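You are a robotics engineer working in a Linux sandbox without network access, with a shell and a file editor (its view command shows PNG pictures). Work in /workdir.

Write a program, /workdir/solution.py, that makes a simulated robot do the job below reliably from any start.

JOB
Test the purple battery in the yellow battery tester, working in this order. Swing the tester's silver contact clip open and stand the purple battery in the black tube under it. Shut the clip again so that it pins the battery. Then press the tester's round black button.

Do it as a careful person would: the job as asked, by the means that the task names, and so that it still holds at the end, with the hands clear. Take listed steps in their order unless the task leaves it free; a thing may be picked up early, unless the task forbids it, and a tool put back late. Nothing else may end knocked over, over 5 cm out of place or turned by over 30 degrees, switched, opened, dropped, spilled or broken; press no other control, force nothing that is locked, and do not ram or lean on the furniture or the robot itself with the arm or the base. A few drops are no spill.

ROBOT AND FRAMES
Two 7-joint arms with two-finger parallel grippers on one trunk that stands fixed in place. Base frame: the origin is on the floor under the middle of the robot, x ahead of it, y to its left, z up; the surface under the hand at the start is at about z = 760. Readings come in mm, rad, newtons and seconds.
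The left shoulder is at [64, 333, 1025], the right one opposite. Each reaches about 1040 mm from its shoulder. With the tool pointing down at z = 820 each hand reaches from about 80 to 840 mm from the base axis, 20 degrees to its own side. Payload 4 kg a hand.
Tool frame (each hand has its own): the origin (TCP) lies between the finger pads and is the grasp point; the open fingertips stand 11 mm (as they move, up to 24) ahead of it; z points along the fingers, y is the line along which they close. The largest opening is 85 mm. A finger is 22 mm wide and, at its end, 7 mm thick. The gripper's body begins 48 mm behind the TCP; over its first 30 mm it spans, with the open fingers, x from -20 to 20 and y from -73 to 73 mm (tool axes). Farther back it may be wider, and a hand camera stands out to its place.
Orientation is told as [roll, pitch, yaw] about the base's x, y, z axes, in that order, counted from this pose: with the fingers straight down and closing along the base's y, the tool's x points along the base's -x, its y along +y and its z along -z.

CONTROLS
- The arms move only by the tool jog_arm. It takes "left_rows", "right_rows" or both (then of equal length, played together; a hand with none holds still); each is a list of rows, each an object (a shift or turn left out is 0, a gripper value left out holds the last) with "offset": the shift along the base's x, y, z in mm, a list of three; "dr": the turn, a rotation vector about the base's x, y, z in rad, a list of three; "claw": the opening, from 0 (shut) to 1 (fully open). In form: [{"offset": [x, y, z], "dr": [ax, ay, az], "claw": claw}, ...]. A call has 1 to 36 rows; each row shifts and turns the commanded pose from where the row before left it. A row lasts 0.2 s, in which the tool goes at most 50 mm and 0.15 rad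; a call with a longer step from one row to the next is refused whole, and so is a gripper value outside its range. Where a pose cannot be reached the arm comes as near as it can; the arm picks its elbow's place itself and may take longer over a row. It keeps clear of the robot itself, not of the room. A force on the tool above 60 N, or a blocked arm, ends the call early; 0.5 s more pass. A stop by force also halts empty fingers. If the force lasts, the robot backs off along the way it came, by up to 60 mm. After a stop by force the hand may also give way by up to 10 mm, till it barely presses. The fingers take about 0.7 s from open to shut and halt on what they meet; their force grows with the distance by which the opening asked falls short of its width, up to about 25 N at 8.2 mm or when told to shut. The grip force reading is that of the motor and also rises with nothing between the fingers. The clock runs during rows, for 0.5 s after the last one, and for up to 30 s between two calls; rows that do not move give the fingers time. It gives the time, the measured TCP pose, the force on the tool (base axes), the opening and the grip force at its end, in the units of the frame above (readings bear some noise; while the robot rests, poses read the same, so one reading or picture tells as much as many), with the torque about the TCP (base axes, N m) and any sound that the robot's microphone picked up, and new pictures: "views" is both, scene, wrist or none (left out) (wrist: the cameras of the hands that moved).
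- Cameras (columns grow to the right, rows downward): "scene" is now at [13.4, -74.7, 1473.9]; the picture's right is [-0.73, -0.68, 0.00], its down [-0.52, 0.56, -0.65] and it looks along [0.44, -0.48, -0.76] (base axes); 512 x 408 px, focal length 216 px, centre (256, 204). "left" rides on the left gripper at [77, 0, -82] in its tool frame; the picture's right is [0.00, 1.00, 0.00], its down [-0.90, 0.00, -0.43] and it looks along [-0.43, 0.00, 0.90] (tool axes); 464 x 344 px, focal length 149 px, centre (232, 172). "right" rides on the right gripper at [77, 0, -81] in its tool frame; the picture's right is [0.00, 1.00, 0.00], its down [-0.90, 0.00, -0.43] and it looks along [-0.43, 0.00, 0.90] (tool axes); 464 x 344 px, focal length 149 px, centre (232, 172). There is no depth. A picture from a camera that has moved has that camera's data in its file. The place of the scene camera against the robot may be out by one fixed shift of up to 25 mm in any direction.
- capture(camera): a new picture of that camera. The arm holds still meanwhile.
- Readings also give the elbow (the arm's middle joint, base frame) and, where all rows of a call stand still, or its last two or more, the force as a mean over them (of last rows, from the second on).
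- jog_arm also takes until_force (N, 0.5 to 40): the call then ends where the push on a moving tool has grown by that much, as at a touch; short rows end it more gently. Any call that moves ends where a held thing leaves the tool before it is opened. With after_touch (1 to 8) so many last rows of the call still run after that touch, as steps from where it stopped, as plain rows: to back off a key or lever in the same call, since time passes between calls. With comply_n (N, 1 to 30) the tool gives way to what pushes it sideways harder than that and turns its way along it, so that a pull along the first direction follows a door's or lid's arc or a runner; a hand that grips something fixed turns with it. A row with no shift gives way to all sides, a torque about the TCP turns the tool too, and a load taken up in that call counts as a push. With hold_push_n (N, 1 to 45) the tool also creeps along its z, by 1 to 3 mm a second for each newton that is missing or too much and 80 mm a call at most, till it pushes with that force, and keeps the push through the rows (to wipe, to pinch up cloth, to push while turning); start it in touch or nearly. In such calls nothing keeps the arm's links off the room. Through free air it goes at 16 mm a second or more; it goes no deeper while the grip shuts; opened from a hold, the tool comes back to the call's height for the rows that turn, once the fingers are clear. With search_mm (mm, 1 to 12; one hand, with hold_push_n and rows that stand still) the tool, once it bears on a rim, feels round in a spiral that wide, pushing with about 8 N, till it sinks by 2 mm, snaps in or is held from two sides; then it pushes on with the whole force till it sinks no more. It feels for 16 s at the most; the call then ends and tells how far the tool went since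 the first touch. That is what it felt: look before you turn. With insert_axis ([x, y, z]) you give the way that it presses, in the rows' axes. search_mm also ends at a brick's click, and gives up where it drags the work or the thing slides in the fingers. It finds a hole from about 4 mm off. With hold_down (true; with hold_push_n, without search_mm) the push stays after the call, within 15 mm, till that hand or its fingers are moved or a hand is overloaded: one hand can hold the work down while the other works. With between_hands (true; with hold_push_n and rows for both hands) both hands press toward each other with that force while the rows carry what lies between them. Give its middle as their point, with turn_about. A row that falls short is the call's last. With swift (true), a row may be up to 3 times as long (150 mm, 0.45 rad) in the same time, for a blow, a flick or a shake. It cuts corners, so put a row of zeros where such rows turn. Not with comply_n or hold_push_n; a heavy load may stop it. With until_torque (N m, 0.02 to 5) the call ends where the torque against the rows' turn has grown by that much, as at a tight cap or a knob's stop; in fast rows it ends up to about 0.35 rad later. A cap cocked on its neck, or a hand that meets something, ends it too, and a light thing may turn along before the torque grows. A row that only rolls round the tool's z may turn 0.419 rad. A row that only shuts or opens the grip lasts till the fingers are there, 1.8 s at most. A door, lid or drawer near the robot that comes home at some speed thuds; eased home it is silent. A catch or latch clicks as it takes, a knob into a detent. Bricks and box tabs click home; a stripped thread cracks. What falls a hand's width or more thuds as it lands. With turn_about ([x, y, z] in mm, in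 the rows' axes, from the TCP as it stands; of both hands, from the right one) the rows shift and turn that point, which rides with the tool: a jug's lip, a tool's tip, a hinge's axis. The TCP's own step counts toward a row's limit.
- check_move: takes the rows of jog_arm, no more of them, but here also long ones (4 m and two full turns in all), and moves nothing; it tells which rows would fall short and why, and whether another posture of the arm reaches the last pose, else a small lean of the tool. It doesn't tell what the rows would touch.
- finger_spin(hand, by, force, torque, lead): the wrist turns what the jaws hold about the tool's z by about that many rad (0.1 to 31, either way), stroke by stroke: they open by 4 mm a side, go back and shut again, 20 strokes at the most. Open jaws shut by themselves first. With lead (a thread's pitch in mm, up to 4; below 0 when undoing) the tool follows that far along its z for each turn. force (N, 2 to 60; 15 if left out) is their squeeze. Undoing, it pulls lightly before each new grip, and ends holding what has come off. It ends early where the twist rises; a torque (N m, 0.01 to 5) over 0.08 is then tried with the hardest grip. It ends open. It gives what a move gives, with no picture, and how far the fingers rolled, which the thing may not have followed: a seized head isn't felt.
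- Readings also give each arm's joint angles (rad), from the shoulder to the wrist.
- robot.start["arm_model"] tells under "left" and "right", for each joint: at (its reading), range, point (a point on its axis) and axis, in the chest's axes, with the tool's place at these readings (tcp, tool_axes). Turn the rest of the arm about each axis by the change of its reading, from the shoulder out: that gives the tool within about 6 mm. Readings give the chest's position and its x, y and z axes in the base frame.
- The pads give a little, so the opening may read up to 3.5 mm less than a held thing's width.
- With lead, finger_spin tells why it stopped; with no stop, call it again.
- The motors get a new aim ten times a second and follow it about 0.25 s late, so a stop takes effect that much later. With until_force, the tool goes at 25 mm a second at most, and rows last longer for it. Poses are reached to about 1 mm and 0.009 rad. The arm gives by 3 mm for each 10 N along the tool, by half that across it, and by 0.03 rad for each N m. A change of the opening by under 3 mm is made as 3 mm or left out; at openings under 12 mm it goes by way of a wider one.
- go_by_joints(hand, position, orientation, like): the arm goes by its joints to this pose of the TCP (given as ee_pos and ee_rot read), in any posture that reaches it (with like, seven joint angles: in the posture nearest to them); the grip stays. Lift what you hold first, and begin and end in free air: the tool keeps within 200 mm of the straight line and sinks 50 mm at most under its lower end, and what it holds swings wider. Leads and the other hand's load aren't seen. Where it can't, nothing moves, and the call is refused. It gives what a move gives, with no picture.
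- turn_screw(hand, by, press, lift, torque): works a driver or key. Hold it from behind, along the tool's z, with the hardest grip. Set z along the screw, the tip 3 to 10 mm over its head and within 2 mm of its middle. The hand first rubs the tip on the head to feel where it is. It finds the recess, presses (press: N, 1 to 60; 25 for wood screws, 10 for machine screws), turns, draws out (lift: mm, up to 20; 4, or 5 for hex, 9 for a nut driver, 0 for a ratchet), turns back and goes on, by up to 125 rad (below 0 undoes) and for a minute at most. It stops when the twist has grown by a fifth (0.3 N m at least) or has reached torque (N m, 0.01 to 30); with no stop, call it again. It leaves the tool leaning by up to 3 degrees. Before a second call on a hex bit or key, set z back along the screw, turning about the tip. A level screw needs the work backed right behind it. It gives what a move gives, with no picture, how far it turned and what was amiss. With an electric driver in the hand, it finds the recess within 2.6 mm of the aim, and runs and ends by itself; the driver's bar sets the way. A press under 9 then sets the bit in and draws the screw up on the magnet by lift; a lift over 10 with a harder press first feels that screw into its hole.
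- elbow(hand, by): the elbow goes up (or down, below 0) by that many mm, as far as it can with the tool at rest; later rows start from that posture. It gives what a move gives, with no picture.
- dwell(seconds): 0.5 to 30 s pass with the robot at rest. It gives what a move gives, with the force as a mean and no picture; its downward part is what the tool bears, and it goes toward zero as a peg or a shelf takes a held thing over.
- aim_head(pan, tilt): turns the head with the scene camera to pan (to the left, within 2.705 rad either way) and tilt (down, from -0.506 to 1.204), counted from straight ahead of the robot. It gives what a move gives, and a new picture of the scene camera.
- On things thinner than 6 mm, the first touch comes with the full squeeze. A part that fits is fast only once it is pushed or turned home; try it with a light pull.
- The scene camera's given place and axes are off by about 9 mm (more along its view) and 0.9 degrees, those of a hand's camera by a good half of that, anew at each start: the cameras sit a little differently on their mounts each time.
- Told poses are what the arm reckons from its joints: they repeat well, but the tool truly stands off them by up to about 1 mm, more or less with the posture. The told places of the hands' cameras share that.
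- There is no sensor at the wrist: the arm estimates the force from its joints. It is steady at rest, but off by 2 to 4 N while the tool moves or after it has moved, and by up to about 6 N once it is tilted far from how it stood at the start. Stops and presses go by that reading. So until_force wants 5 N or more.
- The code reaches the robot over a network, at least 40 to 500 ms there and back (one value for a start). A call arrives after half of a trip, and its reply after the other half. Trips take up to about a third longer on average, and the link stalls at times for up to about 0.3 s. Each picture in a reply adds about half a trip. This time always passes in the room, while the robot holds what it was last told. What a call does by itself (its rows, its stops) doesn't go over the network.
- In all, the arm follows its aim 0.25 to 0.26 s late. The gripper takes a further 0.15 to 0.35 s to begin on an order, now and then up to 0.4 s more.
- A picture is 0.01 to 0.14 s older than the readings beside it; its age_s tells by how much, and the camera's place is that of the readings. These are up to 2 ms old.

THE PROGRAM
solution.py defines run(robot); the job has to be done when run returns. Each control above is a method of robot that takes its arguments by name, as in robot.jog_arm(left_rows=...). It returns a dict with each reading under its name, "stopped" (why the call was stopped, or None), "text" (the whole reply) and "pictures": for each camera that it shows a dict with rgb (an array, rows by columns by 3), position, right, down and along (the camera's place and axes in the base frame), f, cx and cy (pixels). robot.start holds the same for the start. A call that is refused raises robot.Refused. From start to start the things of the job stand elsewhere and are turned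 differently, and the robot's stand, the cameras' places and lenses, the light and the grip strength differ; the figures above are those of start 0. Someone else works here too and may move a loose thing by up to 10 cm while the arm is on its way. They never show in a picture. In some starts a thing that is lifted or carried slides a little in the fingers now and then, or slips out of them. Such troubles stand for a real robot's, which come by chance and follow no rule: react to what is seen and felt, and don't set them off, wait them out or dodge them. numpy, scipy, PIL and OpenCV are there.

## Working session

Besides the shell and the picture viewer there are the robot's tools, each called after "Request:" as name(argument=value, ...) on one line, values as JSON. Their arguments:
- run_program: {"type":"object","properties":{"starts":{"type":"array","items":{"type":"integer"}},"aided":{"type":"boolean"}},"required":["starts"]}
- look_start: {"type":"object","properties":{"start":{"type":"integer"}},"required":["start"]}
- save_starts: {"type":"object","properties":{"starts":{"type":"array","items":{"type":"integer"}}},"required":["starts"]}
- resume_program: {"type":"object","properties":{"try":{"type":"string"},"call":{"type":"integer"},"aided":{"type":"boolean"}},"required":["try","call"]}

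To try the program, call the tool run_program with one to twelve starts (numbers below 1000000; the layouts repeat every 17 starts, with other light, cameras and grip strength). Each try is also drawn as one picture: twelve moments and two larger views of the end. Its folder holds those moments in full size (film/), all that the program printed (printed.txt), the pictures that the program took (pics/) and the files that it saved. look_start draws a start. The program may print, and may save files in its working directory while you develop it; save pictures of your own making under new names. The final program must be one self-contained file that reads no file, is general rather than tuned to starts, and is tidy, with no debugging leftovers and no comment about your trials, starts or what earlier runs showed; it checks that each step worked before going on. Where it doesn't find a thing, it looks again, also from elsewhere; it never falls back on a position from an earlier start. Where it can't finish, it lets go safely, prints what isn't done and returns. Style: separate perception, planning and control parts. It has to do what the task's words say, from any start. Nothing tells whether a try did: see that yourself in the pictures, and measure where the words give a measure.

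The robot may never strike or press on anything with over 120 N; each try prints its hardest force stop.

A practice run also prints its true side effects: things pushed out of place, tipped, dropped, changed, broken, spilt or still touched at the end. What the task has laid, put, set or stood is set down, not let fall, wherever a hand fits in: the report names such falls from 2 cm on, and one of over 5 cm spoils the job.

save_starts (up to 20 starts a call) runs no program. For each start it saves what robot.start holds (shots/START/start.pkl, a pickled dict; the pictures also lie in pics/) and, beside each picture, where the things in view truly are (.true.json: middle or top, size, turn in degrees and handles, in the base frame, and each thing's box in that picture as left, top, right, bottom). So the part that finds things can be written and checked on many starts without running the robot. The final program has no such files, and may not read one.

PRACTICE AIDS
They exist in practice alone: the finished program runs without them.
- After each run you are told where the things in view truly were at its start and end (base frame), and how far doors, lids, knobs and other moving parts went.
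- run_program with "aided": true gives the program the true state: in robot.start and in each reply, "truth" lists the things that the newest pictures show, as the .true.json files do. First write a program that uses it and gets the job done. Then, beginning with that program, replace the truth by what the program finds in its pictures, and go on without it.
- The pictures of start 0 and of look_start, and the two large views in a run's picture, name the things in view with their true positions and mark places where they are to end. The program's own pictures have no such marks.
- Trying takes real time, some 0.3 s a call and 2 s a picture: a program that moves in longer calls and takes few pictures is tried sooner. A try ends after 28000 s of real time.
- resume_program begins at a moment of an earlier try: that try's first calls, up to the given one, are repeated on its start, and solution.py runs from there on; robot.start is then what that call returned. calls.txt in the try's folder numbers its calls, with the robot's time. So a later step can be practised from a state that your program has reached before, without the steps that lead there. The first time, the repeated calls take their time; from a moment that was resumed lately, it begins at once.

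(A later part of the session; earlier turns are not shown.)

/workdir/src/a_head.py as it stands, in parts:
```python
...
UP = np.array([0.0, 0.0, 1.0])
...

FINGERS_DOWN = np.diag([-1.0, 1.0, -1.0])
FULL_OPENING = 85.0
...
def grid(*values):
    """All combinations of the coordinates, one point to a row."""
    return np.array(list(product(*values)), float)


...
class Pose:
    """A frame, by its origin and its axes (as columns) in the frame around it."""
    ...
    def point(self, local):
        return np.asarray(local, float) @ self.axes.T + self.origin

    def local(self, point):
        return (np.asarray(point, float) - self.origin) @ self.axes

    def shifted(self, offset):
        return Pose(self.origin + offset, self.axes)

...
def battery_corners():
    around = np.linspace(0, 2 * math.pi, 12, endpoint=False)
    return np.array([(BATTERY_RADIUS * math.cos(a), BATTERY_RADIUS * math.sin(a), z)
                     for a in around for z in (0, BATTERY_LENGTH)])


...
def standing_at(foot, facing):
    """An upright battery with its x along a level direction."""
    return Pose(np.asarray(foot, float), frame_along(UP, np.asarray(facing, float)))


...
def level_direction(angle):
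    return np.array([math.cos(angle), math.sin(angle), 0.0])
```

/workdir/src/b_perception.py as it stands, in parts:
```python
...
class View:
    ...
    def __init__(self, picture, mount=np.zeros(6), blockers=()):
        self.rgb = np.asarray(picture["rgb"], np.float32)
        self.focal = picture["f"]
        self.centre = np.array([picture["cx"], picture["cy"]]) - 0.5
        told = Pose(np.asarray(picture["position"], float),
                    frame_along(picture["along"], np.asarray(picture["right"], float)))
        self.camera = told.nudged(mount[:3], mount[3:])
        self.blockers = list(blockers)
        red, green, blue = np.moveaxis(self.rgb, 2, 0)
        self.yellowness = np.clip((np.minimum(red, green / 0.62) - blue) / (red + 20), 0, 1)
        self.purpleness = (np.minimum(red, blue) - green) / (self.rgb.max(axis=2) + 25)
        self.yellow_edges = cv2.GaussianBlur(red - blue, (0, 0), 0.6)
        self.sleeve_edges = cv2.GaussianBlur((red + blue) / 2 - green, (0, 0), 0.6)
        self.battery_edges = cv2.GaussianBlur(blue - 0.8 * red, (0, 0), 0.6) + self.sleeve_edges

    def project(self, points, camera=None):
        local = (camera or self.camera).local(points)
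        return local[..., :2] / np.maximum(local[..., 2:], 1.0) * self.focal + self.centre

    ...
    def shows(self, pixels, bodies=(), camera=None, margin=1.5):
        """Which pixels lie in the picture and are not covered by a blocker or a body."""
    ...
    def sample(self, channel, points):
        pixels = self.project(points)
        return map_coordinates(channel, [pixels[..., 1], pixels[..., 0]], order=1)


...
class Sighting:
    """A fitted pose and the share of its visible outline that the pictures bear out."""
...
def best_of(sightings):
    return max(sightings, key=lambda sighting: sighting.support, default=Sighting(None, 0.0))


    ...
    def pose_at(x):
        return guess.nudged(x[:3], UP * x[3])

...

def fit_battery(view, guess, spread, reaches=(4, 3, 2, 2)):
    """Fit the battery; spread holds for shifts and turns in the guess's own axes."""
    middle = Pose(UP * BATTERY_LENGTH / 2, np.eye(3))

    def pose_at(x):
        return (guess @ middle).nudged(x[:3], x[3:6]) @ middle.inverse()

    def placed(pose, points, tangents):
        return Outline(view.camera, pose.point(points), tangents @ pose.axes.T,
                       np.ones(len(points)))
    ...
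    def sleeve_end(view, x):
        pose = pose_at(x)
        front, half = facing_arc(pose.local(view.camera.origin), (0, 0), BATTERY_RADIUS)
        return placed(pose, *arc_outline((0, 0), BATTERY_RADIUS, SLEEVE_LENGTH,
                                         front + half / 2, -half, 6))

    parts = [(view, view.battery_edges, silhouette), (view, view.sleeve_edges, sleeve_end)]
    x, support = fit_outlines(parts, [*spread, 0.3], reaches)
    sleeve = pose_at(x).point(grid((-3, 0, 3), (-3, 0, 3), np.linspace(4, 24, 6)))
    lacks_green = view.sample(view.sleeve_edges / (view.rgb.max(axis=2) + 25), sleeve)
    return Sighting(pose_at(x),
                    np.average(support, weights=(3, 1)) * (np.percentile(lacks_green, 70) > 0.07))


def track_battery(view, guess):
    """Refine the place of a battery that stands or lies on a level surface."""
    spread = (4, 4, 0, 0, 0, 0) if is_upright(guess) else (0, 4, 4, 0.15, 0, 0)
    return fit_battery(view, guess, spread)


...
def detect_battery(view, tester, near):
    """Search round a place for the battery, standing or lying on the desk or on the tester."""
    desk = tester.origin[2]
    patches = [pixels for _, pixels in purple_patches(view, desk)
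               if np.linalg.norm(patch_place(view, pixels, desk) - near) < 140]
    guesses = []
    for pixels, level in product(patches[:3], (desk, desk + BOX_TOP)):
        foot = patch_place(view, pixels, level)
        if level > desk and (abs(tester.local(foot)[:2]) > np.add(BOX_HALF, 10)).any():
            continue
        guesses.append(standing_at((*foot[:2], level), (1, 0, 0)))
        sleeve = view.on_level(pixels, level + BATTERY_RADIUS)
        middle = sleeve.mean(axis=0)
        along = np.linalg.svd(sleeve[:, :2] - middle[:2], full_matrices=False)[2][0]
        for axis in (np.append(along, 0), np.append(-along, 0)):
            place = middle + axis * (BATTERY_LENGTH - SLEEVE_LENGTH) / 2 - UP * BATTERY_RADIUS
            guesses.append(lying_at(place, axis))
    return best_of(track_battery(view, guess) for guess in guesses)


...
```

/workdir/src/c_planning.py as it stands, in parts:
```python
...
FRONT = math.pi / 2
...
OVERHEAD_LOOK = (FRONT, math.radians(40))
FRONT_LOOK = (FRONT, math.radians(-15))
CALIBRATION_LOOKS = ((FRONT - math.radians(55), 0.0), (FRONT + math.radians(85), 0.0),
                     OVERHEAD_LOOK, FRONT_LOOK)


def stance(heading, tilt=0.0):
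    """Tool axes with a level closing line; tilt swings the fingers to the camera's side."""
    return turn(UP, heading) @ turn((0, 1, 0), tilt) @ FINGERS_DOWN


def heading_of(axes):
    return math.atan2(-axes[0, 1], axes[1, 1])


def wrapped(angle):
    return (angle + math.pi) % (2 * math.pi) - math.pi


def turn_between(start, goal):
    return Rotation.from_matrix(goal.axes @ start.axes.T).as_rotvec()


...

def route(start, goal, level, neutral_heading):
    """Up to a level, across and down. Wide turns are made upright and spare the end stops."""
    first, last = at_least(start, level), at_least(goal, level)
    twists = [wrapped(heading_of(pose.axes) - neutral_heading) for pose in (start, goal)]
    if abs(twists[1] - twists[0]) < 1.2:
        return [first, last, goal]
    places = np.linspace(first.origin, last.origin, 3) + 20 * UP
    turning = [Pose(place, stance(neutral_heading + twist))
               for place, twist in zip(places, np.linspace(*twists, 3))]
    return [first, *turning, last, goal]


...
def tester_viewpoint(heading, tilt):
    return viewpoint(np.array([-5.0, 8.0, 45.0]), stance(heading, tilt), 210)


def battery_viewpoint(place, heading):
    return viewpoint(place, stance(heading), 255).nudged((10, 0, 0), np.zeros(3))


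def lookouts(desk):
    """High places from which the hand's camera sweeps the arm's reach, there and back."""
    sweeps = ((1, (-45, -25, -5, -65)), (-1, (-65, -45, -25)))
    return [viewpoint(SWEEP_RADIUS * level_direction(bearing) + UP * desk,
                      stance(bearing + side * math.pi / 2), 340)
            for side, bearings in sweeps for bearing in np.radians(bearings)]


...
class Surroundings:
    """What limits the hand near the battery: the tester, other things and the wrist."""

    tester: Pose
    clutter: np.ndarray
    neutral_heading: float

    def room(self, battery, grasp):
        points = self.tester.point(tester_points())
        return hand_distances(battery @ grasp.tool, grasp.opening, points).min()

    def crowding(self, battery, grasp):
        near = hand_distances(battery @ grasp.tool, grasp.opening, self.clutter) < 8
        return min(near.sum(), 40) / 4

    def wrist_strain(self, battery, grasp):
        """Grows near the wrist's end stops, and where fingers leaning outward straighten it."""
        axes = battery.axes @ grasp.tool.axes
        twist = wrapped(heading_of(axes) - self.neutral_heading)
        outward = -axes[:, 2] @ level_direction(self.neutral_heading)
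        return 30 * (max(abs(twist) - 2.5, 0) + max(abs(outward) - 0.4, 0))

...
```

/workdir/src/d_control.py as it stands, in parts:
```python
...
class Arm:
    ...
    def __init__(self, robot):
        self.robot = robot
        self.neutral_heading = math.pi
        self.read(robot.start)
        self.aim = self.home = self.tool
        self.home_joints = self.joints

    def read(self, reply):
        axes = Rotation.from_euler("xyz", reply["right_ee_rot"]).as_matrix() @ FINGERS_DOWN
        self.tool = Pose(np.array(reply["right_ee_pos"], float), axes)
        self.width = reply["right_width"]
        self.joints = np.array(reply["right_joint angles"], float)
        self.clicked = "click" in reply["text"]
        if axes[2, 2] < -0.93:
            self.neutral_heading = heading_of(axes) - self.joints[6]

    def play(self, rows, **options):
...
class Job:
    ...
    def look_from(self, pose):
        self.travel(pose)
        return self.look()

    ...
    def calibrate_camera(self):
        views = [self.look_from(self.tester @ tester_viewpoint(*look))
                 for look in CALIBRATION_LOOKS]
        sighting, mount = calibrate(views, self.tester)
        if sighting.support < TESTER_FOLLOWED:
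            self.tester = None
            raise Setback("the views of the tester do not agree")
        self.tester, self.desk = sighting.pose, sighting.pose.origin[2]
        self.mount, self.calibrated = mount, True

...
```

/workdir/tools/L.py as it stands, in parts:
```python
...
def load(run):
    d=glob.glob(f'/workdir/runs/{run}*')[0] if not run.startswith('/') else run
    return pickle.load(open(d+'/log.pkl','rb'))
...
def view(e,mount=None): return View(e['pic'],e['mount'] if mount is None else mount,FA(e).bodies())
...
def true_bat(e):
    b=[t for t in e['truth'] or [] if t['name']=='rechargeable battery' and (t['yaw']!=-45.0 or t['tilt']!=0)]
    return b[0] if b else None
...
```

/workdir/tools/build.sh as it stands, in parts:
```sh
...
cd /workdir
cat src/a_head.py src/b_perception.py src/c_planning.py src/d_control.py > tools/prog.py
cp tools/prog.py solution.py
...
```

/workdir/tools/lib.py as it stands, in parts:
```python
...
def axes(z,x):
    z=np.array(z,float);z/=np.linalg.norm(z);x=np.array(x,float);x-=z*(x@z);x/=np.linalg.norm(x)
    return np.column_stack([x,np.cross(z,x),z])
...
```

```bash
cd /workdir && export OMP_NUM_THREADS=1 OPENBLAS_NUM_THREADS=1 && python - <<'EOF'
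import sys;sys.path.insert(0,'/workdir/tools')
from L import *
s=pickle.load(open('/workdir/shots/0/start.pkl','rb'))
m=s['arm_model']['right']
print(m if not isinstance(m,dict) else {k:(v if k!='joints' else [ (j['range']) for j in v]) for k,v in m.items()})
for d in sorted(sum((glob.glob(f'/workdir/runs/{a}*') for a in ('011','012','013','018')),[])):
    L,C=load(d)
    J=np.array([c['right_joint angles'] for c in C])
    k=abs(J[:,6]).argmax()
    print(d[-12:],np.round(C[0]['right_ee_pos']),J[0].round(1),'j7',J[:,6].min().round(2),J[:,6].max().round(2),C[k]['tag'][:30],'j2',J[:,2].min().round(1),J[:,2].max().round(1))
for n in range(37):
    s=pickle.load(open(f'/workdir/shots/{n}/start.pkl','rb')); print(n,np.round(s['right_ee_pos']),np.round(s['right_joint angles'],1))
EOF
```

```text
{'at': [0.01309, 0.32865, 0.72641, 1.3563, -0.21607, 1.53572, -2.44643], 'range': [[-3.05433, 3.05433], [-2.19911, 2.19911], [-3.05433, 3.05433], [0.03491, 2.53073], [-3.05433, 3.05433], [-2.04204, 2.04204], [-3.05433, 3.05433]], 'point': [[60.0, -330.0, -128.4], [60.1, -335.4, 0.0], [128.0, -340.9, 199.1], [199.9, -335.2, 396.9], [364.0, -463.5, 388.4], [445.5, -531.1, 384.8], [445.7, -531.0, 217.3]], 'axis': [[0.0, 0.0, 1.0], [-0.0131, 0.9999, 0.0], [-0.3227, -0.0042, -0.9465], [0.6188, 0.7557, -0.2143], [-0.7685, 0.639, 0.0342], [0.6393, 0.7689, 0.0], [-0.0008, 0.0006, 1.0]], 'slides': [False, False, False, False, False, False, False], 'tcp': [445.8, -531.1, 75.3], 'tool_axes': [[-1.0, -0.0016, -0.0008], [-0.0016, 1.0, -0.0006], [0.0008, -0.0006, -1.0]]}
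s/011_start1 [ 422. -464. 1064.] [ 0.5  0.3  1.1  1.6 -0.2  1.4 -2.5] j7 -2.52 -0.1 __init__/__init__ j2 0.2 1.1
s/011_start2 [ 478. -517. 1063.] [ 0.1  0.4  0.8  1.4 -0.3  1.5 -2.4] j7 -2.55 -0.42 inspect/calibrate_camera/look_ j2 -0.0 0.8
s/011_start3 [ 402. -618. 1067.] [-0.5  0.3  0.3  1.4 -0.1  1.4 -2.3] j7 -2.73 -0.61 inspect/calibrate_camera/look_ j2 -0.3 0.5
s/011_start4 [ 388. -601. 1057.] [-0.5  0.3  0.2  1.5 -0.1  1.4 -2.4] j7 -2.77 -0.6 inspect/calibrate_camera/look_ j2 -0.3 0.4
s/011_start6 [ 393. -539. 1110.] [-0.2  0.2  0.5  1.5 -0.1  1.5 -2.5] j7 -2.62 -0.48 inspect/calibrate_camera/look_ j2 -0.1 0.7
s/011_start7 [ 266. -376. 1090.] [-1.4 -0.4 -0.7  1.9 -0.2  1.5 -2.4] j7 -2.88 -0.83 inspect/calibrate_camera/look_ j2 -1.1 -0.2
/012_start10 [ 396. -535. 1111.] [-0.1  0.2  0.5  1.4 -0.1  1.5 -2.5] j7 -2.62 -0.44 inspect/calibrate_camera/look_ j2 -0.1 0.6
/012_start11 [ 343. -485. 1060.] [-0.2  0.   0.4  1.8 -0.   1.3 -2.6] j7 -2.76 -0.61 inspect/calibrate_camera/look_ j2 -0.2 0.5
/012_start12 [ 382. -521. 1026.] [ 0.   0.2  0.7  1.7 -0.1  1.2 -2.4] j7 -2.46 -0.33 inspect/calibrate_camera/look_ j2 0.0 0.8
/012_start13 [ 405. -535. 1108.] [-0.1  0.2  0.6  1.4 -0.1  1.5 -2.5] j7 -2.48 -0.03 __init__/__init__ j2 0.0 0.9
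/012_start14 [ 454. -518. 1086.] [ 0.1  0.4  0.9  1.4 -0.3  1.5 -2.4] j7 -2.43 -0.3 inspect/calibrate_camera/look_ j2 0.2 1.0
/012_start15 [ 395. -487. 1111.] [ 0.   0.1  0.6  1.5 -0.1  1.5 -2.6] j7 -2.62 -0.31 __init__/__init__ j2 -0.0 0.6
/012_start16 [ 404. -525. 1111.] [-0.1  0.2  0.5  1.4 -0.1  1.5 -2.5] j7 -2.51 -0.28 __init__/__init__ j2 -0.1 0.7
s/012_start8 [ 354. -524. 1077.] [-0.2  0.1  0.4  1.7 -0.   1.4 -2.5] j7 -2.62 -0.47 inspect/calibrate_camera/look_ j2 -0.2 0.6
013_start100 [ 424. -462. 1076.] [ 0.5  0.3  1.1  1.6 -0.2  1.4 -2.5] j7 -2.5 -0.09 __init__/__init__ j2 0.4 1.1
013_start101 [ 441. -628. 1007.] [-0.5  0.4  0.3  1.4 -0.1  1.3 -2.4] j7 -2.54 -0.41 inspect/calibrate_camera/look_ j2 -0.3 0.5
013_start102 [ 396. -486. 1103.] [ 0.1  0.1  0.6  1.5 -0.1  1.5 -2.6] j7 -2.6 -0.39 __init__/__init__ j2 -0.3 0.6
013_start103 [ 394. -571. 1063.] [-0.3  0.3  0.4  1.5 -0.1  1.4 -2.4] j7 -2.5 -0.37 inspect/calibrate_camera/look_ j2 -0.2 0.6
013_start104 [ 455. -517. 1034.] [ 0.   0.4  0.7  1.5 -0.2  1.3 -2.5] j7 -2.61 -0.47 inspect/calibrate_camera/look_ j2 0.1 0.8
013_start105 [ 356. -513. 1038.] [ 0.   0.1  0.6  1.8 -0.1  1.3 -2.5] j7 -2.56 -0.43 inspect/calibrate_camera/look_ j2 -0.0 0.7
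013_start106 [ 404. -606. 1092.] [-0.4  0.3  0.4  1.4 -0.1  1.5 -2.3] j7 -2.67 -0.49 inspect/calibrate_camera/look_ j2 -0.2 0.5
013_start107 [ 433. -453. 1082.] [ 0.5  0.3  1.1  1.6 -0.3  1.5 -2.5] j7 -2.52 2.55 load_battery/pick_battery/set_ j2 0.1 1.1
018_start108 [ 345. -475. 1075.] [-0.2  0.   0.3  1.7 -0.   1.4 -2.7] j7 -2.7 -0.55 inspect/calibrate_camera/look_ j2 -0.3 0.5
018_start109 [ 371. -548. 1001.] [-0.3  0.2  0.4  1.8 -0.1  1.2 -2.4] j7 -2.45 -0.28 inspect/calibrate_camera/look_ j2 -0.1 0.8
018_start110 [ 432. -454. 1078.] [ 0.5  0.3  1.1  1.6 -0.3  1.5 -2.5] j7 -2.51 -0.18 __init__/__init__ j2 0.4 1.1
018_start111 [ 386. -531. 1111.] [-0.2  0.2  0.5  1.5 -0.1  1.5 -2.5] j7 -2.55 -0.4 inspect/calibrate_camera/look_ j2 -0.1 0.6
018_start112 [ 431. -466. 1053.] [ 0.4  0.3  1.   1.6 -0.2  1.4 -2.5] j7 -2.51 -0.23 __init__/__init__ j2 -0.1 1.0
018_start113 [ 381. -580. 1110.] [-0.4  0.2  0.3  1.4 -0.1  1.5 -2.4] j7 -2.83 -0.68 inspect/calibrate_camera/look_ j2 -0.3 0.5
018_start114 [ 468. -567. 1012.] [-0.2  0.4  0.5  1.5 -0.2  1.3 -2.4] j7 -2.5 -0.36 inspect/calibrate_camera/look_ j2 -0.0 0.8
018_start115 [ 386. -496. 1110.] [-0.   0.1  0.5  1.5 -0.1  1.5 -2.6] j7 -2.59 -0.01 __init__/__init__ j2 0.1 0.9
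018_start116 [ 418. -549. 1110.] [ 0.   0.3  0.8  1.4 -0.2  1.6 -2.4] j7 -2.48 -0.33 inspect/calibrate_camera/look_ j2 0.2 0.9
018_start117 [ 454. -600. 1048.] [-0.3  0.4  0.5  1.3 -0.2  1.4 -2.4] j7 -2.5 -0.3 inspect/calibrate_camera/look_ j2 0.0 0.7
018_start118 [ 399. -512. 1111.] [-0.1  0.2  0.5  1.5 -0.1  1.5 -2.6] j7 -2.55 -0.3 __init__/__init__ j2 -0.1 0.7
018_start119 [ 358. -518. 1047.] [-0.2  0.1  0.4  1.7 -0.1  1.3 -2.5] j7 -2.69 -0.45 inspect/calibrate_camera/look_ j2 -0.1 0.6
0 [ 446. -531. 1100.] [ 0.   0.3  0.7  1.4 -0.2  1.5 -2.4]
1 [ 422. -464. 1064.] [ 0.5  0.3  1.1  1.6 -0.2  1.4 -2.5]
2 [ 478. -517. 1063.] [ 0.1  0.4  0.8  1.4 -0.3  1.5 -2.4]
3 [ 402. -618. 1067.] [-0.5  0.3  0.3  1.4 -0.1  1.4 -2.3]
4 [ 388. -601. 1057.] [-0.5  0.3  0.2  1.5 -0.1  1.4 -2.4]
5 [ 402. -581. 1005.] [-0.4  0.3  0.3  1.6 -0.1  1.2 -2.4]
6 [ 393. -539. 1110.] [-0.2  0.2  0.5  1.5 -0.1  1.5 -2.5]
7 [ 266. -376. 1090.] [-1.4 -0.4 -0.7  1.9 -0.2  1.5 -2.4]
8 [ 354. -524. 1077.] [-0.2  0.1  0.4  1.7 -0.   1.4 -2.5]
9 [ 486. -542. 1048.] [-0.   0.5  0.7  1.4 -0.3  1.4 -2.4]
10 [ 396. -535. 1111.] [-0.1  0.2  0.5  1.4 -0.1  1.5 -2.5]
11 [ 343. -485. 1060.] [-0.2  0.   0.4  1.8 -0.   1.3 -2.6]
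12 [ 382. -521. 1026.] [ 0.   0.2  0.7  1.7 -0.1  1.2 -2.4]
13 [ 405. -535. 1108.] [-0.1  0.2  0.6  1.4 -0.1  1.5 -2.5]
14 [ 454. -518. 1086.] [ 0.1  0.4  0.9  1.4 -0.3  1.5 -2.4]
15 [ 395. -487. 1111.] [ 0.   0.1  0.6  1.5 -0.1  1.5 -2.6]
16 [ 404. -525. 1111.] [-0.1  0.2  0.5  1.4 -0.1  1.5 -2.5]
17 [ 474. -493. 1041.] [ 0.2  0.4  0.8  1.5 -0.3  1.4 -2.5]
18 [ 361. -534. 1040.] [-0.2  0.2  0.5  1.7 -0.1  1.3 -2.5]
19 [ 422. -464. 1085.] [ 0.5  0.3  1.1  1.6 -0.2  1.5 -2.5]
20 [ 454. -518. 1092.] [ 0.1  0.4  0.9  1.4 -0.3  1.5 -2.4]
21 [ 454. -487. 1108.] [ 0.3  0.3  1.   1.4 -0.3  1.6 -2.5]
22 [ 366. -549. 1048.] [-0.3  0.2  0.4  1.7 -0.1  1.3 -2.4]
23 [ 428. -501. 1110.] [-0.   0.2  0.6  1.4 -0.1  1.5 -2.6]
24 [ 464. -557. 1040.] [-0.1  0.4  0.6  1.4 -0.2  1.4 -2.4]
25 [ 418. -518. 1102.] [-0.1  0.2  0.6  1.4 -0.1  1.5 -2.5]
26 [ 457. -598. 1039.] [-0.3  0.4  0.5  1.4 -0.2  1.4 -2.4]
27 [ 432. -455. 1058.] [ 0.5  0.3  1.1  1.6 -0.3  1.4 -2.5]
28 [ 488. -572. 1010.] [-0.1  0.5  0.6  1.4 -0.3  1.3 -2.4]
29 [ 402. -622. 1052.] [-0.6  0.3  0.2  1.4 -0.1  1.4 -2.4]
30 [ 359. -554. 1005.] [-0.3  0.2  0.4  1.8 -0.1  1.2 -2.4]
31 [ 386. -515. 1019.] [ 0.   0.2  0.7  1.8 -0.1  1.2 -2.5]
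32 [ 332. -474. 1016.] [-0.2  0.   0.3  1.9 -0.   1.2 -2.6]
33 [ 430. -585. 1068.] [-0.3  0.4  0.5  1.4 -0.2  1.4 -2.4]
34 [ 434. -453. 1091.] [ 0.5  0.3  1.2  1.5 -0.3  1.5 -2.5]
35 [ 385. -518. 1111.] [-0.1  0.1  0.5  1.5 -0.1  1.5 -2.5]
36 [ 424. -504. 1111.] [-0.   0.2  0.6  1.4 -0.1  1.5 -2.6]
```

```bash
cd /workdir && python - <<'EOF'
def sub(path, old, new):
    s = open(path).read()
    assert s.count(old) == 1, (path, old[:50], s.count(old))
    open(path, 'w').write(s.replace(old, new))
A,B,C,D=['src/'+n for n in ('a_head.py','b_perception.py','c_planning.py','d_control.py')]

# ---- colour gate
sub(B, '''    sleeve = pose_at(x).point(grid((-3, 0, 3), (-3, 0, 3), np.linspace(4, 24, 6)))
    lacks_green = view.sample(view.sleeve_edges / (view.rgb.max(axis=2) + 25), sleeve)
    return Sighting(pose_at(x),
                    np.average(support, weights=(3, 1)) * (np.percentile(lacks_green, 70) > 0.07))
''', '''    lacks_green = np.percentile(sleeve_tints(view, pose_at(x), view.sleeve_edges), 70) > 0.07
    return Sighting(pose_at(x), np.average(support, weights=(3, 1)) * lacks_green)
''')
sub(B, '''def fit_battery(view, guess, spread, reaches=(4, 3, 2, 2)):
''', '''def sleeve_tints(view, battery, difference):
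    """A colour difference, as a share of the brightness, at points all over the sleeve."""
    sleeve = battery.point(grid((-3, 0, 3), (-3, 0, 3), np.linspace(4, 24, 6)))
    return view.sample(difference / view.brightness, sleeve)


def fit_battery(view, guess, spread, reaches=(4, 3, 2, 2)):
''')
sub(B, '''        self.purpleness = (np.minimum(red, blue) - green) / (self.rgb.max(axis=2) + 25)
''', '''        self.brightness = self.rgb.max(axis=2) + 25
        self.purpleness = (np.minimum(red, blue) - green) / self.brightness
        self.red_over_green = red - green
''')
sub(B, '''    """Search round a place for the battery, standing or lying on the desk or on the tester."""
''', '''    """Search round a place for the battery, standing or lying on the desk or on the tester.

    A sleeve with too little red in it is that of a blue battery and does not count.
    """
''')
sub(B, '''    return best_of(track_battery(view, guess) for guess in guesses)
''', '''    sightings = [track_battery(view, guess) for guess in guesses]
    return best_of(sighting for sighting in sightings
                   if np.median(sleeve_tints(view, sighting.pose, view.red_over_green)) > 0.16)
''')

# ---- wrist model
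sub(A, '''FINGERS_DOWN = ''', '''SHOULDER = np.array([64.0, -333.0, 1025.0])
FINGERS_DOWN = ''')
sub(C, '''def turn_between(start, goal):''', '''def bearing_of(place):
    return math.atan2(place[1] - SHOULDER[1], place[0] - SHOULDER[0])


def twist_at(pose, wrist_zero):
    """About where the wrist's last joint stands; its zero goes round with the arm."""
    return wrapped(heading_of(pose.axes) - bearing_of(pose.origin) - wrist_zero)


def turn_between(start, goal):''')
sub(C, '''def route(start, goal, level, neutral_heading):''', '''def route(start, goal, level, wrist_zero):''')
sub(C, '''    twists = [wrapped(heading_of(pose.axes) - neutral_heading) for pose in (start, goal)]
''', '''    twists = [twist_at(pose, wrist_zero) for pose in (start, goal)]
''')
sub(C, '''    places = np.linspace(first.origin, last.origin, 3) + 20 * UP
    turning = [Pose(place, stance(neutral_heading + twist))
               for place, twist in zip(places, np.linspace(*twists, 3))]
''', '''    places = np.linspace(first.origin, last.origin, 4) + 20 * UP
    turning = [Pose(place, stance(bearing_of(place) + wrist_zero + twist))
               for place, twist in zip(places, np.linspace(*twists, 4))]
''')
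sub(C, '''    neutral_heading: float
''', '''    wrist_zero: float
''')
sub(C, '''        axes = battery.axes @ grasp.tool.axes
        twist = wrapped(heading_of(axes) - self.neutral_heading)
        outward = -axes[:, 2] @ level_direction(self.neutral_heading)
''', '''        tool = battery @ grasp.tool
        twist = twist_at(tool, self.wrist_zero)
        outward = tool.axes[:, 2] @ level_direction(bearing_of(tool.origin))
''')
sub(C, '''CALIBRATION_LOOKS = ((FRONT - math.radians(55), 0.0), (FRONT + math.radians(85), 0.0),
                     OVERHEAD_LOOK, FRONT_LOOK)
''', '')
sub(C, '''def battery_viewpoint(place, heading):''', '''def side_looks(front_twist):
    """Two looks at the tester from sides far apart, both within the wrist's range."""
    middle = FRONT + np.clip(front_twist + 0.25, -1.35, 1.35) - front_twist
    return (middle - 1.2, 0.0), (middle + 1.2, 0.0)


def battery_viewpoint(place, heading):''')
sub(C, '''    sweeps = ((1, (-45, -25, -5, -65)), (-1, (-65, -45, -25)))
''', '''    sweeps = ((1, (-45, -65, -25, -5)), (-1, (-25, -45, -65)))
''')
sub(D, '''        self.neutral_heading = math.pi
''', '''        self.wrist_zero = math.pi
''')
sub(D, '''            self.neutral_heading = heading_of(axes) - self.joints[6]
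''', '''            self.wrist_zero = heading_of(axes) - bearing_of(self.tool.origin) - self.joints[6]
''')
s=open(D).read().replace('neutral_heading','wrist_zero'); open(D,'w').write(s)
sub(D, '''        views = [self.look_from(self.tester @ tester_viewpoint(*look))
                 for look in CALIBRATION_LOOKS]
''', '''        views = [self.look_from(self.tester @ tester_viewpoint(*FRONT_LOOK))]
        for look in (*side_looks(self.arm.joints[6]), OVERHEAD_LOOK):
            views.append(self.look_from(self.tester @ tester_viewpoint(*look)))
''')
EOF
grep -n neutral src/*.py tools/f_*.py; tools/build.sh dev; export OMP_NUM_THREADS=1 OPENBLAS_NUM_THREADS=1
cat > tools/t12.py <<'EOF'
import sys,json;sys.path.insert(0,'/workdir/tools')
from L import *
N=[];T=[]
for d in sorted(glob.glob('/workdir/runs/020*')):
    L,C=load(d); off=-70 if d.endswith('13') else 0
    for i,e in enumerate(L):
        v=view(e)
        for p in ((767+off,-279,760),(799+off,-247,760)):
            G=standing_at(p,(1,0,0))
            if not 50<v.camera.local(G.origin)[2]<400 or not v.shows(v.project(G.point(battery_corners()))).all(): continue
            f=best_of(fit_battery(v,G.shifted(np.array([a,b,0.])),(4,4,0,0,0,0)) for a in (-6,0,6) for b in (-6,0,6))
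            if f.support>0.7: N.append(np.median(sleeve_tints(v,f.pose,v.red_over_green)))
for d in sorted(sum((glob.glob(f'/workdir/runs/{a}*') for a in ('011','012','013','018')),[])):
    L,C=load(d)
    fb=[e for e in L if 'follow_battery' in e['tag']]
    if not fb: continue
    G=standing_at((*fb[-1]['tool'][0][:2],fb[-1]['desk']),(1,0,0))
    for i,e in enumerate(L):
        if 'find_battery' in e['tag'] and 'views_all' not in e['tag']:
            v=view(e); f=track_battery(v,G)
            if f.support>0.6: T.append(np.median(sleeve_tints(v,f.pose,v.red_over_green)))
print('navy',np.sort(N)); print('true',np.sort(T))
for d in sorted(sum((glob.glob(f'/workdir/runs/{a}*') for a in ('014','016','017')),[])):
    L,C=load(d)
    for i,e in enumerate(L):
        if 'find_battery' in e['tag'] and 'views_all' not in e['tag'] and true_bat(e):
            b=true_bat(e); v=view(e); f=detect_battery(v,Pose(*e['tester']),np.array(b['centre']))
            if b['tilt']>45: print(d[-9:],i,round(f.support,2),f.pose and (np.median(sleeve_tints(v,f.pose,v.red_over_green)).round(2),(f.pose.point(UP*25)-b['centre']).round(1)))
EOF
python tools/t12.py
```

```text
navy [-0.06 -0.06 -0.06 -0.05 -0.04 -0.02 -0.01 -0.   -0.    0.    0.01  0.03  0.07  0.08  0.09  0.1 ]
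true [0.15 0.24 0.24 0.24 0.25 0.25 0.25 0.25 0.26 0.26 0.28 0.28 0.28 0.28 0.3  0.3  0.3  0.31 0.33 0.33 0.34 0.34 0.34 0.34 0.37 0.37 0.38 0.38 0.39 0.39 0.39 0.39 0.4  0.4  0.4  0.4  0.41 0.43 0.45
 0.45 0.48]
14_start0 19 0.81 (np.float32(0.44), array([-0.6,  1.1,  0.8]))
14_start0 25 0.98 (np.float32(0.29), array([ 0.4, -0.6,  0.8]))
14_start2 19 0.85 (np.float32(0.24), array([-0.6,  0.2,  0.6]))
14_start2 25 0.83 (np.float32(0.24), array([-0.4,  1.2,  0.6]))
14_start3 19 0.9 (np.float32(0.22), array([-1.3,  0.4,  1.1]))
14_start3 25 0.77 (np.float32(0.27), array([-2. ,  1. ,  1.1]))
16_start4 19 0.92 (np.float32(0.3), array([-0.9,  0.2,  0.6]))
16_start4 25 0.83 (np.float32(0.33), array([-1.4,  0.8,  0.6]))
16_start5 19 0.83 (np.float32(0.37), array([-0. , -0.1,  0.7]))
16_start5 25 0.83 (np.float32(0.33), array([-0.6,  0.4,  0.7]))
16_start6 19 0.9 (np.float32(0.44), array([0. , 0.8, 0.7]))
16_start6 25 0.83 (np.float32(0.4), array([-0.5,  0.3,  0.7]))
16_start7 19 0.92 (np.float32(0.44), array([ 1.8,  0.5, -0.5]))
16_start7 25 0.83 (np.float32(0.43), array([ 0.1,  0.6, -0.5]))
16_start8 19 0.94 (np.float32(0.41), array([-0.9,  0.6, -0.4]))
16_start8 25 0.75 (np.float32(0.29), array([-0. , -0.3, -0.4]))
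16_start9 19 0.88 (np.float32(0.36), array([0.2, 0.9, 1.3]))
16_start9 25 0.83 (np.float32(0.32), array([-0.1,  1.2,  1.3]))
16_start9 31 0.77 (np.float32(0.4), array([-1.2,  1.2,  1.3]))
```

```bash
cd /workdir && sed -i 's/view.red_over_green)) > 0.16)/view.red_over_green)) > 0.13)/' src/b_perception.py && tools/build.sh dev && awk 'length>100' tools/prog.py
```

```text
(no output)
```

Request:
run_program(starts=[2049,2046,7])

```text
start 2049: the program ran to its end; ended at 144 s after 99 calls; force stops 0; side effects: none; picture: runs/021_start2049/film.png
truly, at the start (base frame, mm): rechargeable battery middle [474.0, -424.0, 785.0], turned -87.0 degrees; tester well top [515.0, -582.0, 790.0], turned -45.0 degrees; rechargeable battery middle [344.0, -626.0, 785.0], turned -45.0 degrees
truly, at the end (base frame, mm): tester contact clip middle [514.0, -581.0, 841.0], turned to 3.8 degrees (shut 0.0, open 100.0); rechargeable battery middle [515.0, -580.0, 815.0], turned -87.0 degrees; tester well top [515.0, -580.0, 790.0], turned -44.0 degrees; test button middle [549.0, -623.0, 791.0], slid to -0.0 (shut 0.0, open 2.0); battery tester middle [528.0, -609.0, 799.0], turned -44.0 degrees; play button middle [548.0, -760.0, 803.0], slid to -0.0 (shut 0.0, open 2.0); erase button middle [521.0, -787.0, 803.0], slid to -0.0 (shut 0.0, open 2.0); rechargeable battery middle [344.0, -626.0, 785.0], turned -45.0 degrees; answering machine middle [580.0, -763.0, 781.0], turned -135.0 degrees; coins drawer middle [681.0, -892.0, 1099.0], slid to 0.0 (shut 0.0, open 125.0); fuses drawer middle [775.0, -798.0, 1099.0], slid to 0.0 (shut 0.0, open 125.0); blunt pencil middle [667.0, -456.0, 764.0], turned -135.0 degrees; blunt pencil middle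 [680.0, -469.0, 764.0], turned -135.0 degrees; blunt pencil middle [654.0, -443.0, 764.0], turned -135.0 degrees; blunt pencil middle [692.0, -481.0, 764.0], turned -135.0 degrees; buttons drawer middle [587.0, -986.0, 1099.0], slid to 0.0 (shut 0.0, open 125.0)
truly, parts that move: play button slides from 0 (shut) to 2 (open) mm: -0 at the start, -0 to -0 on the way, -0 at the end; erase button slides from 0 (shut) to 2 (open) mm: -0 at the start, -0 to -0 on the way, -0 at the end; stapler arm turns from 0 (shut) to 9 (open) degrees: -0 at the start, -0 to -0 on the way, -0 at the end; tester contact clip turns from 0 (shut) to 100 (open) degrees: -0 at the start, -0 to 100 on the way, 3.8 at the end; test button slides from 0 (shut) to 2 (open) mm: -0 at the start, -0 to 2.5 on the way, -0 at the end; shavings drawer slides from 0 (shut) to 50 (open) mm: 0 at the start, 0 to 0 on the way, 0 at the end; keys drawer slides from 0 (shut) to 125 (open) mm: 0 at the start, 0 to 0 on the way, 0 at the end; clips drawer slides from 0 (shut) to 125 (open) mm: 0 at the start, 0 to 0 on the way, 0 at the end
Next: open the clip.
Next: stand the battery in the tube.
Next: shut the clip.
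Next: press the button.
Done: the battery is pinned and tested.

start 2046: the program ran to its end; ended at 136 s after 97 calls; force stops 0; side effects: none; picture: runs/021_start2046/film.png
truly, at the start (base frame, mm): tester contact clip middle [506.0, -526.0, 840.0], turned to -0.0 degrees (shut 0.0, open 100.0); rechargeable battery middle [496.0, -314.0, 785.0], turned -76.0 degrees; tester well top [507.0, -525.0, 790.0], turned -45.0 degrees; test button middle [541.0, -569.0, 791.0], slid to -0.0 (shut 0.0, open 2.0); rechargeable battery middle [336.0, -569.0, 785.0], turned -45.0 degrees; battery tester middle [520.0, -555.0, 799.0], turned -45.0 degrees; play button middle [548.0, -760.0, 803.0], slid to -0.0 (shut 0.0, open 2.0); erase button middle [521.0, -787.0, 803.0], slid to -0.0 (shut 0.0, open 2.0); blunt pencil middle [654.0, -443.0, 764.0], turned -135.0 degrees; blunt pencil middle [667.0, -456.0, 764.0], turned -135.0 degrees; stapler arm middle [242.0, -778.0, 801.0], turned to -0.0 degrees (shut 0.0, open 9.0); blunt pencil middle [680.0, -469.0, 764.0], turned -135.0 degrees
truly, at the end (base frame, mm): tester contact clip middle [505.0, -526.0, 841.0], turned to 3.8 degrees (shut 0.0, open 100.0); rechargeable battery middle [506.0, -525.0, 815.0], turned -75.0 degrees; tester well top [506.0, -525.0, 790.0], turned -43.0 degrees; test button middle [541.0, -568.0, 791.0], slid to -0.0 (shut 0.0, open 2.0); battery tester middle [519.0, -554.0, 799.0], turned -43.0 degrees; rechargeable battery middle [336.0, -569.0, 785.0], turned -45.0 degrees; play button middle [548.0, -760.0, 803.0], slid to -0.0 (shut 0.0, open 2.0); erase button middle [521.0, -787.0, 803.0], slid to -0.0 (shut 0.0, open 2.0); answering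 machine middle [580.0, -764.0, 781.0], turned -135.0 degrees; blunt pencil middle [654.0, -443.0, 764.0], turned -135.0 degrees; blunt pencil middle [667.0, -456.0, 764.0], turned -135.0 degrees; blunt pencil middle [680.0, -469.0, 764.0], turned -135.0 degrees; blunt pencil middle [692.0, -482.0, 764.0], turned -135.0 degrees; fuses drawer middle [775.0, -798.0, 1099.0], slid to 0.0 (shut 0.0, open 125.0); coins drawer middle [681.0, -892.0, 1099.0], slid to 0.0 (shut 0.0, open 125.0); keys drawer middle [869.0, -704.0, 1099.0], slid to 0.0 (shut 0.0, open 125.0)
truly, parts that move: tester contact clip turns from 0 (shut) to 100 (open) degrees: -0 at the start, -0 to 100 on the way, 3.8 at the end; test button slides from 0 (shut) to 2 (open) mm: -0 at the start, -0 to 2.5 on the way, -0 at the end; play button slides from 0 (shut) to 2 (open) mm: -0 at the start, -0 to -0 on the way, -0 at the end; erase button slides from 0 (shut) to 2 (open) mm: -0 at the start, -0 to -0 on the way, -0 at the end; stapler arm turns from 0 (shut) to 9 (open) degrees: -0 at the start, -0 to -0 on the way, -0 at the end; shavings drawer slides from 0 (shut) to 50 (open) mm: 0 at the start, 0 to 0 on the way, 0 at the end; fuses drawer slides from 0 (shut) to 125 (open) mm: 0 at the start, 0 to 0 on the way, 0 at the end; keys drawer slides from 0 (shut) to 125 (open) mm: 0 at the start, 0 to 0 on the way, 0 at the end
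Next: open the clip.
Next: stand the battery in the tube.
Next: shut the clip.
Next: press the button.
Done: the battery is pinned and tested.

start 7: the program ran to its end; ended at 153 s after 97 calls; force stops 0; side effects: none; picture: runs/021_start7/film.png
truly, at the start (base frame, mm): tester contact clip middle [387.0, -574.0, 840.0], turned to -0.0 degrees (shut 0.0, open 100.0); rechargeable battery middle [255.0, -501.0, 785.0], turned -171.0 degrees; tester well top [388.0, -573.0, 790.0], turned -45.0 degrees; test button middle [422.0, -617.0, 791.0], slid to -0.0 (shut 0.0, open 2.0); rechargeable battery middle [217.0, -617.0, 785.0], turned -45.0 degrees; battery tester middle [401.0, -603.0, 799.0], turned -45.0 degrees; rechargeable battery middle [697.0, -279.0, 785.0], turned -45.0 degrees
truly, at the end (base frame, mm): tester contact clip middle [388.0, -574.0, 841.0], turned to 3.8 degrees (shut 0.0, open 100.0); rechargeable battery middle [389.0, -573.0, 815.0], turned -172.0 degrees; tester well top [389.0, -573.0, 790.0], turned -45.0 degrees; test button middle [423.0, -617.0, 791.0], slid to -0.0 (shut 0.0, open 2.0); battery tester middle [402.0, -603.0, 799.0], turned -45.0 degrees; play button middle [478.0, -760.0, 803.0], slid to -0.0 (shut 0.0, open 2.0); erase button middle [451.0, -787.0, 803.0], slid to -0.0 (shut 0.0, open 2.0); rechargeable battery middle [217.0, -617.0, 785.0], turned -45.0 degrees; answering machine middle [509.0, -763.0, 781.0], turned -135.0 degrees; stapler middle [170.0, -778.0, 776.0], turned -25.0 degrees; coins drawer middle [611.0, -892.0, 1099.0], slid to 0.0 (shut 0.0, open 125.0); blunt pencil middle [584.0, -443.0, 764.0], turned -135.0 degrees; blunt pencil middle [596.0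, -456.0, 764.0], turned -135.0 degrees; blunt pencil middle [609.0, -469.0, 764.0], turned -135.0 degrees; fuses drawer middle [705.0, -798.0, 1099.0], slid to 0.0 (shut 0.0, open 125.0); blunt pencil middle [622.0, -481.0, 764.0], turned -135.0 degrees
truly, parts that move: tester contact clip turns from 0 (shut) to 100 (open) degrees: -0 at the start, -0 to 100 on the way, 3.8 at the end; test button slides from 0 (shut) to 2 (open) mm: -0 at the start, -0 to 2.5 on the way, -0 at the end; play button slides from 0 (shut) to 2 (open) mm: -0 at the start, -0 to -0 on the way, -0 at the end; erase button slides from 0 (shut) to 2 (open) mm: -0 at the start, -0 to -0 on the way, -0 at the end; stapler arm turns from 0 (shut) to 9 (open) degrees: -0 at the start, -0 to -0 on the way, -0 at the end; shavings drawer slides from 0 (shut) to 50 (open) mm: 0 at the start, 0 to 0 on the way, 0 at the end; coins drawer slides from 0 (shut) to 125 (open) mm: 0 at the start, 0 to 0 on the way, 0 at the end; fuses drawer slides from 0 (shut) to 125 (open) mm: 0 at the start, 0 to 0 on the way, 0 at the end
Next: open the clip.
Next: stand the battery in the tube.
Next: shut the clip.
Next: press the button.
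Done: the battery is pinned and tested.
```

```bash
cd /workdir && rm -rf src_v4 && cp -r src src_v4
```

```text
(no output)
```

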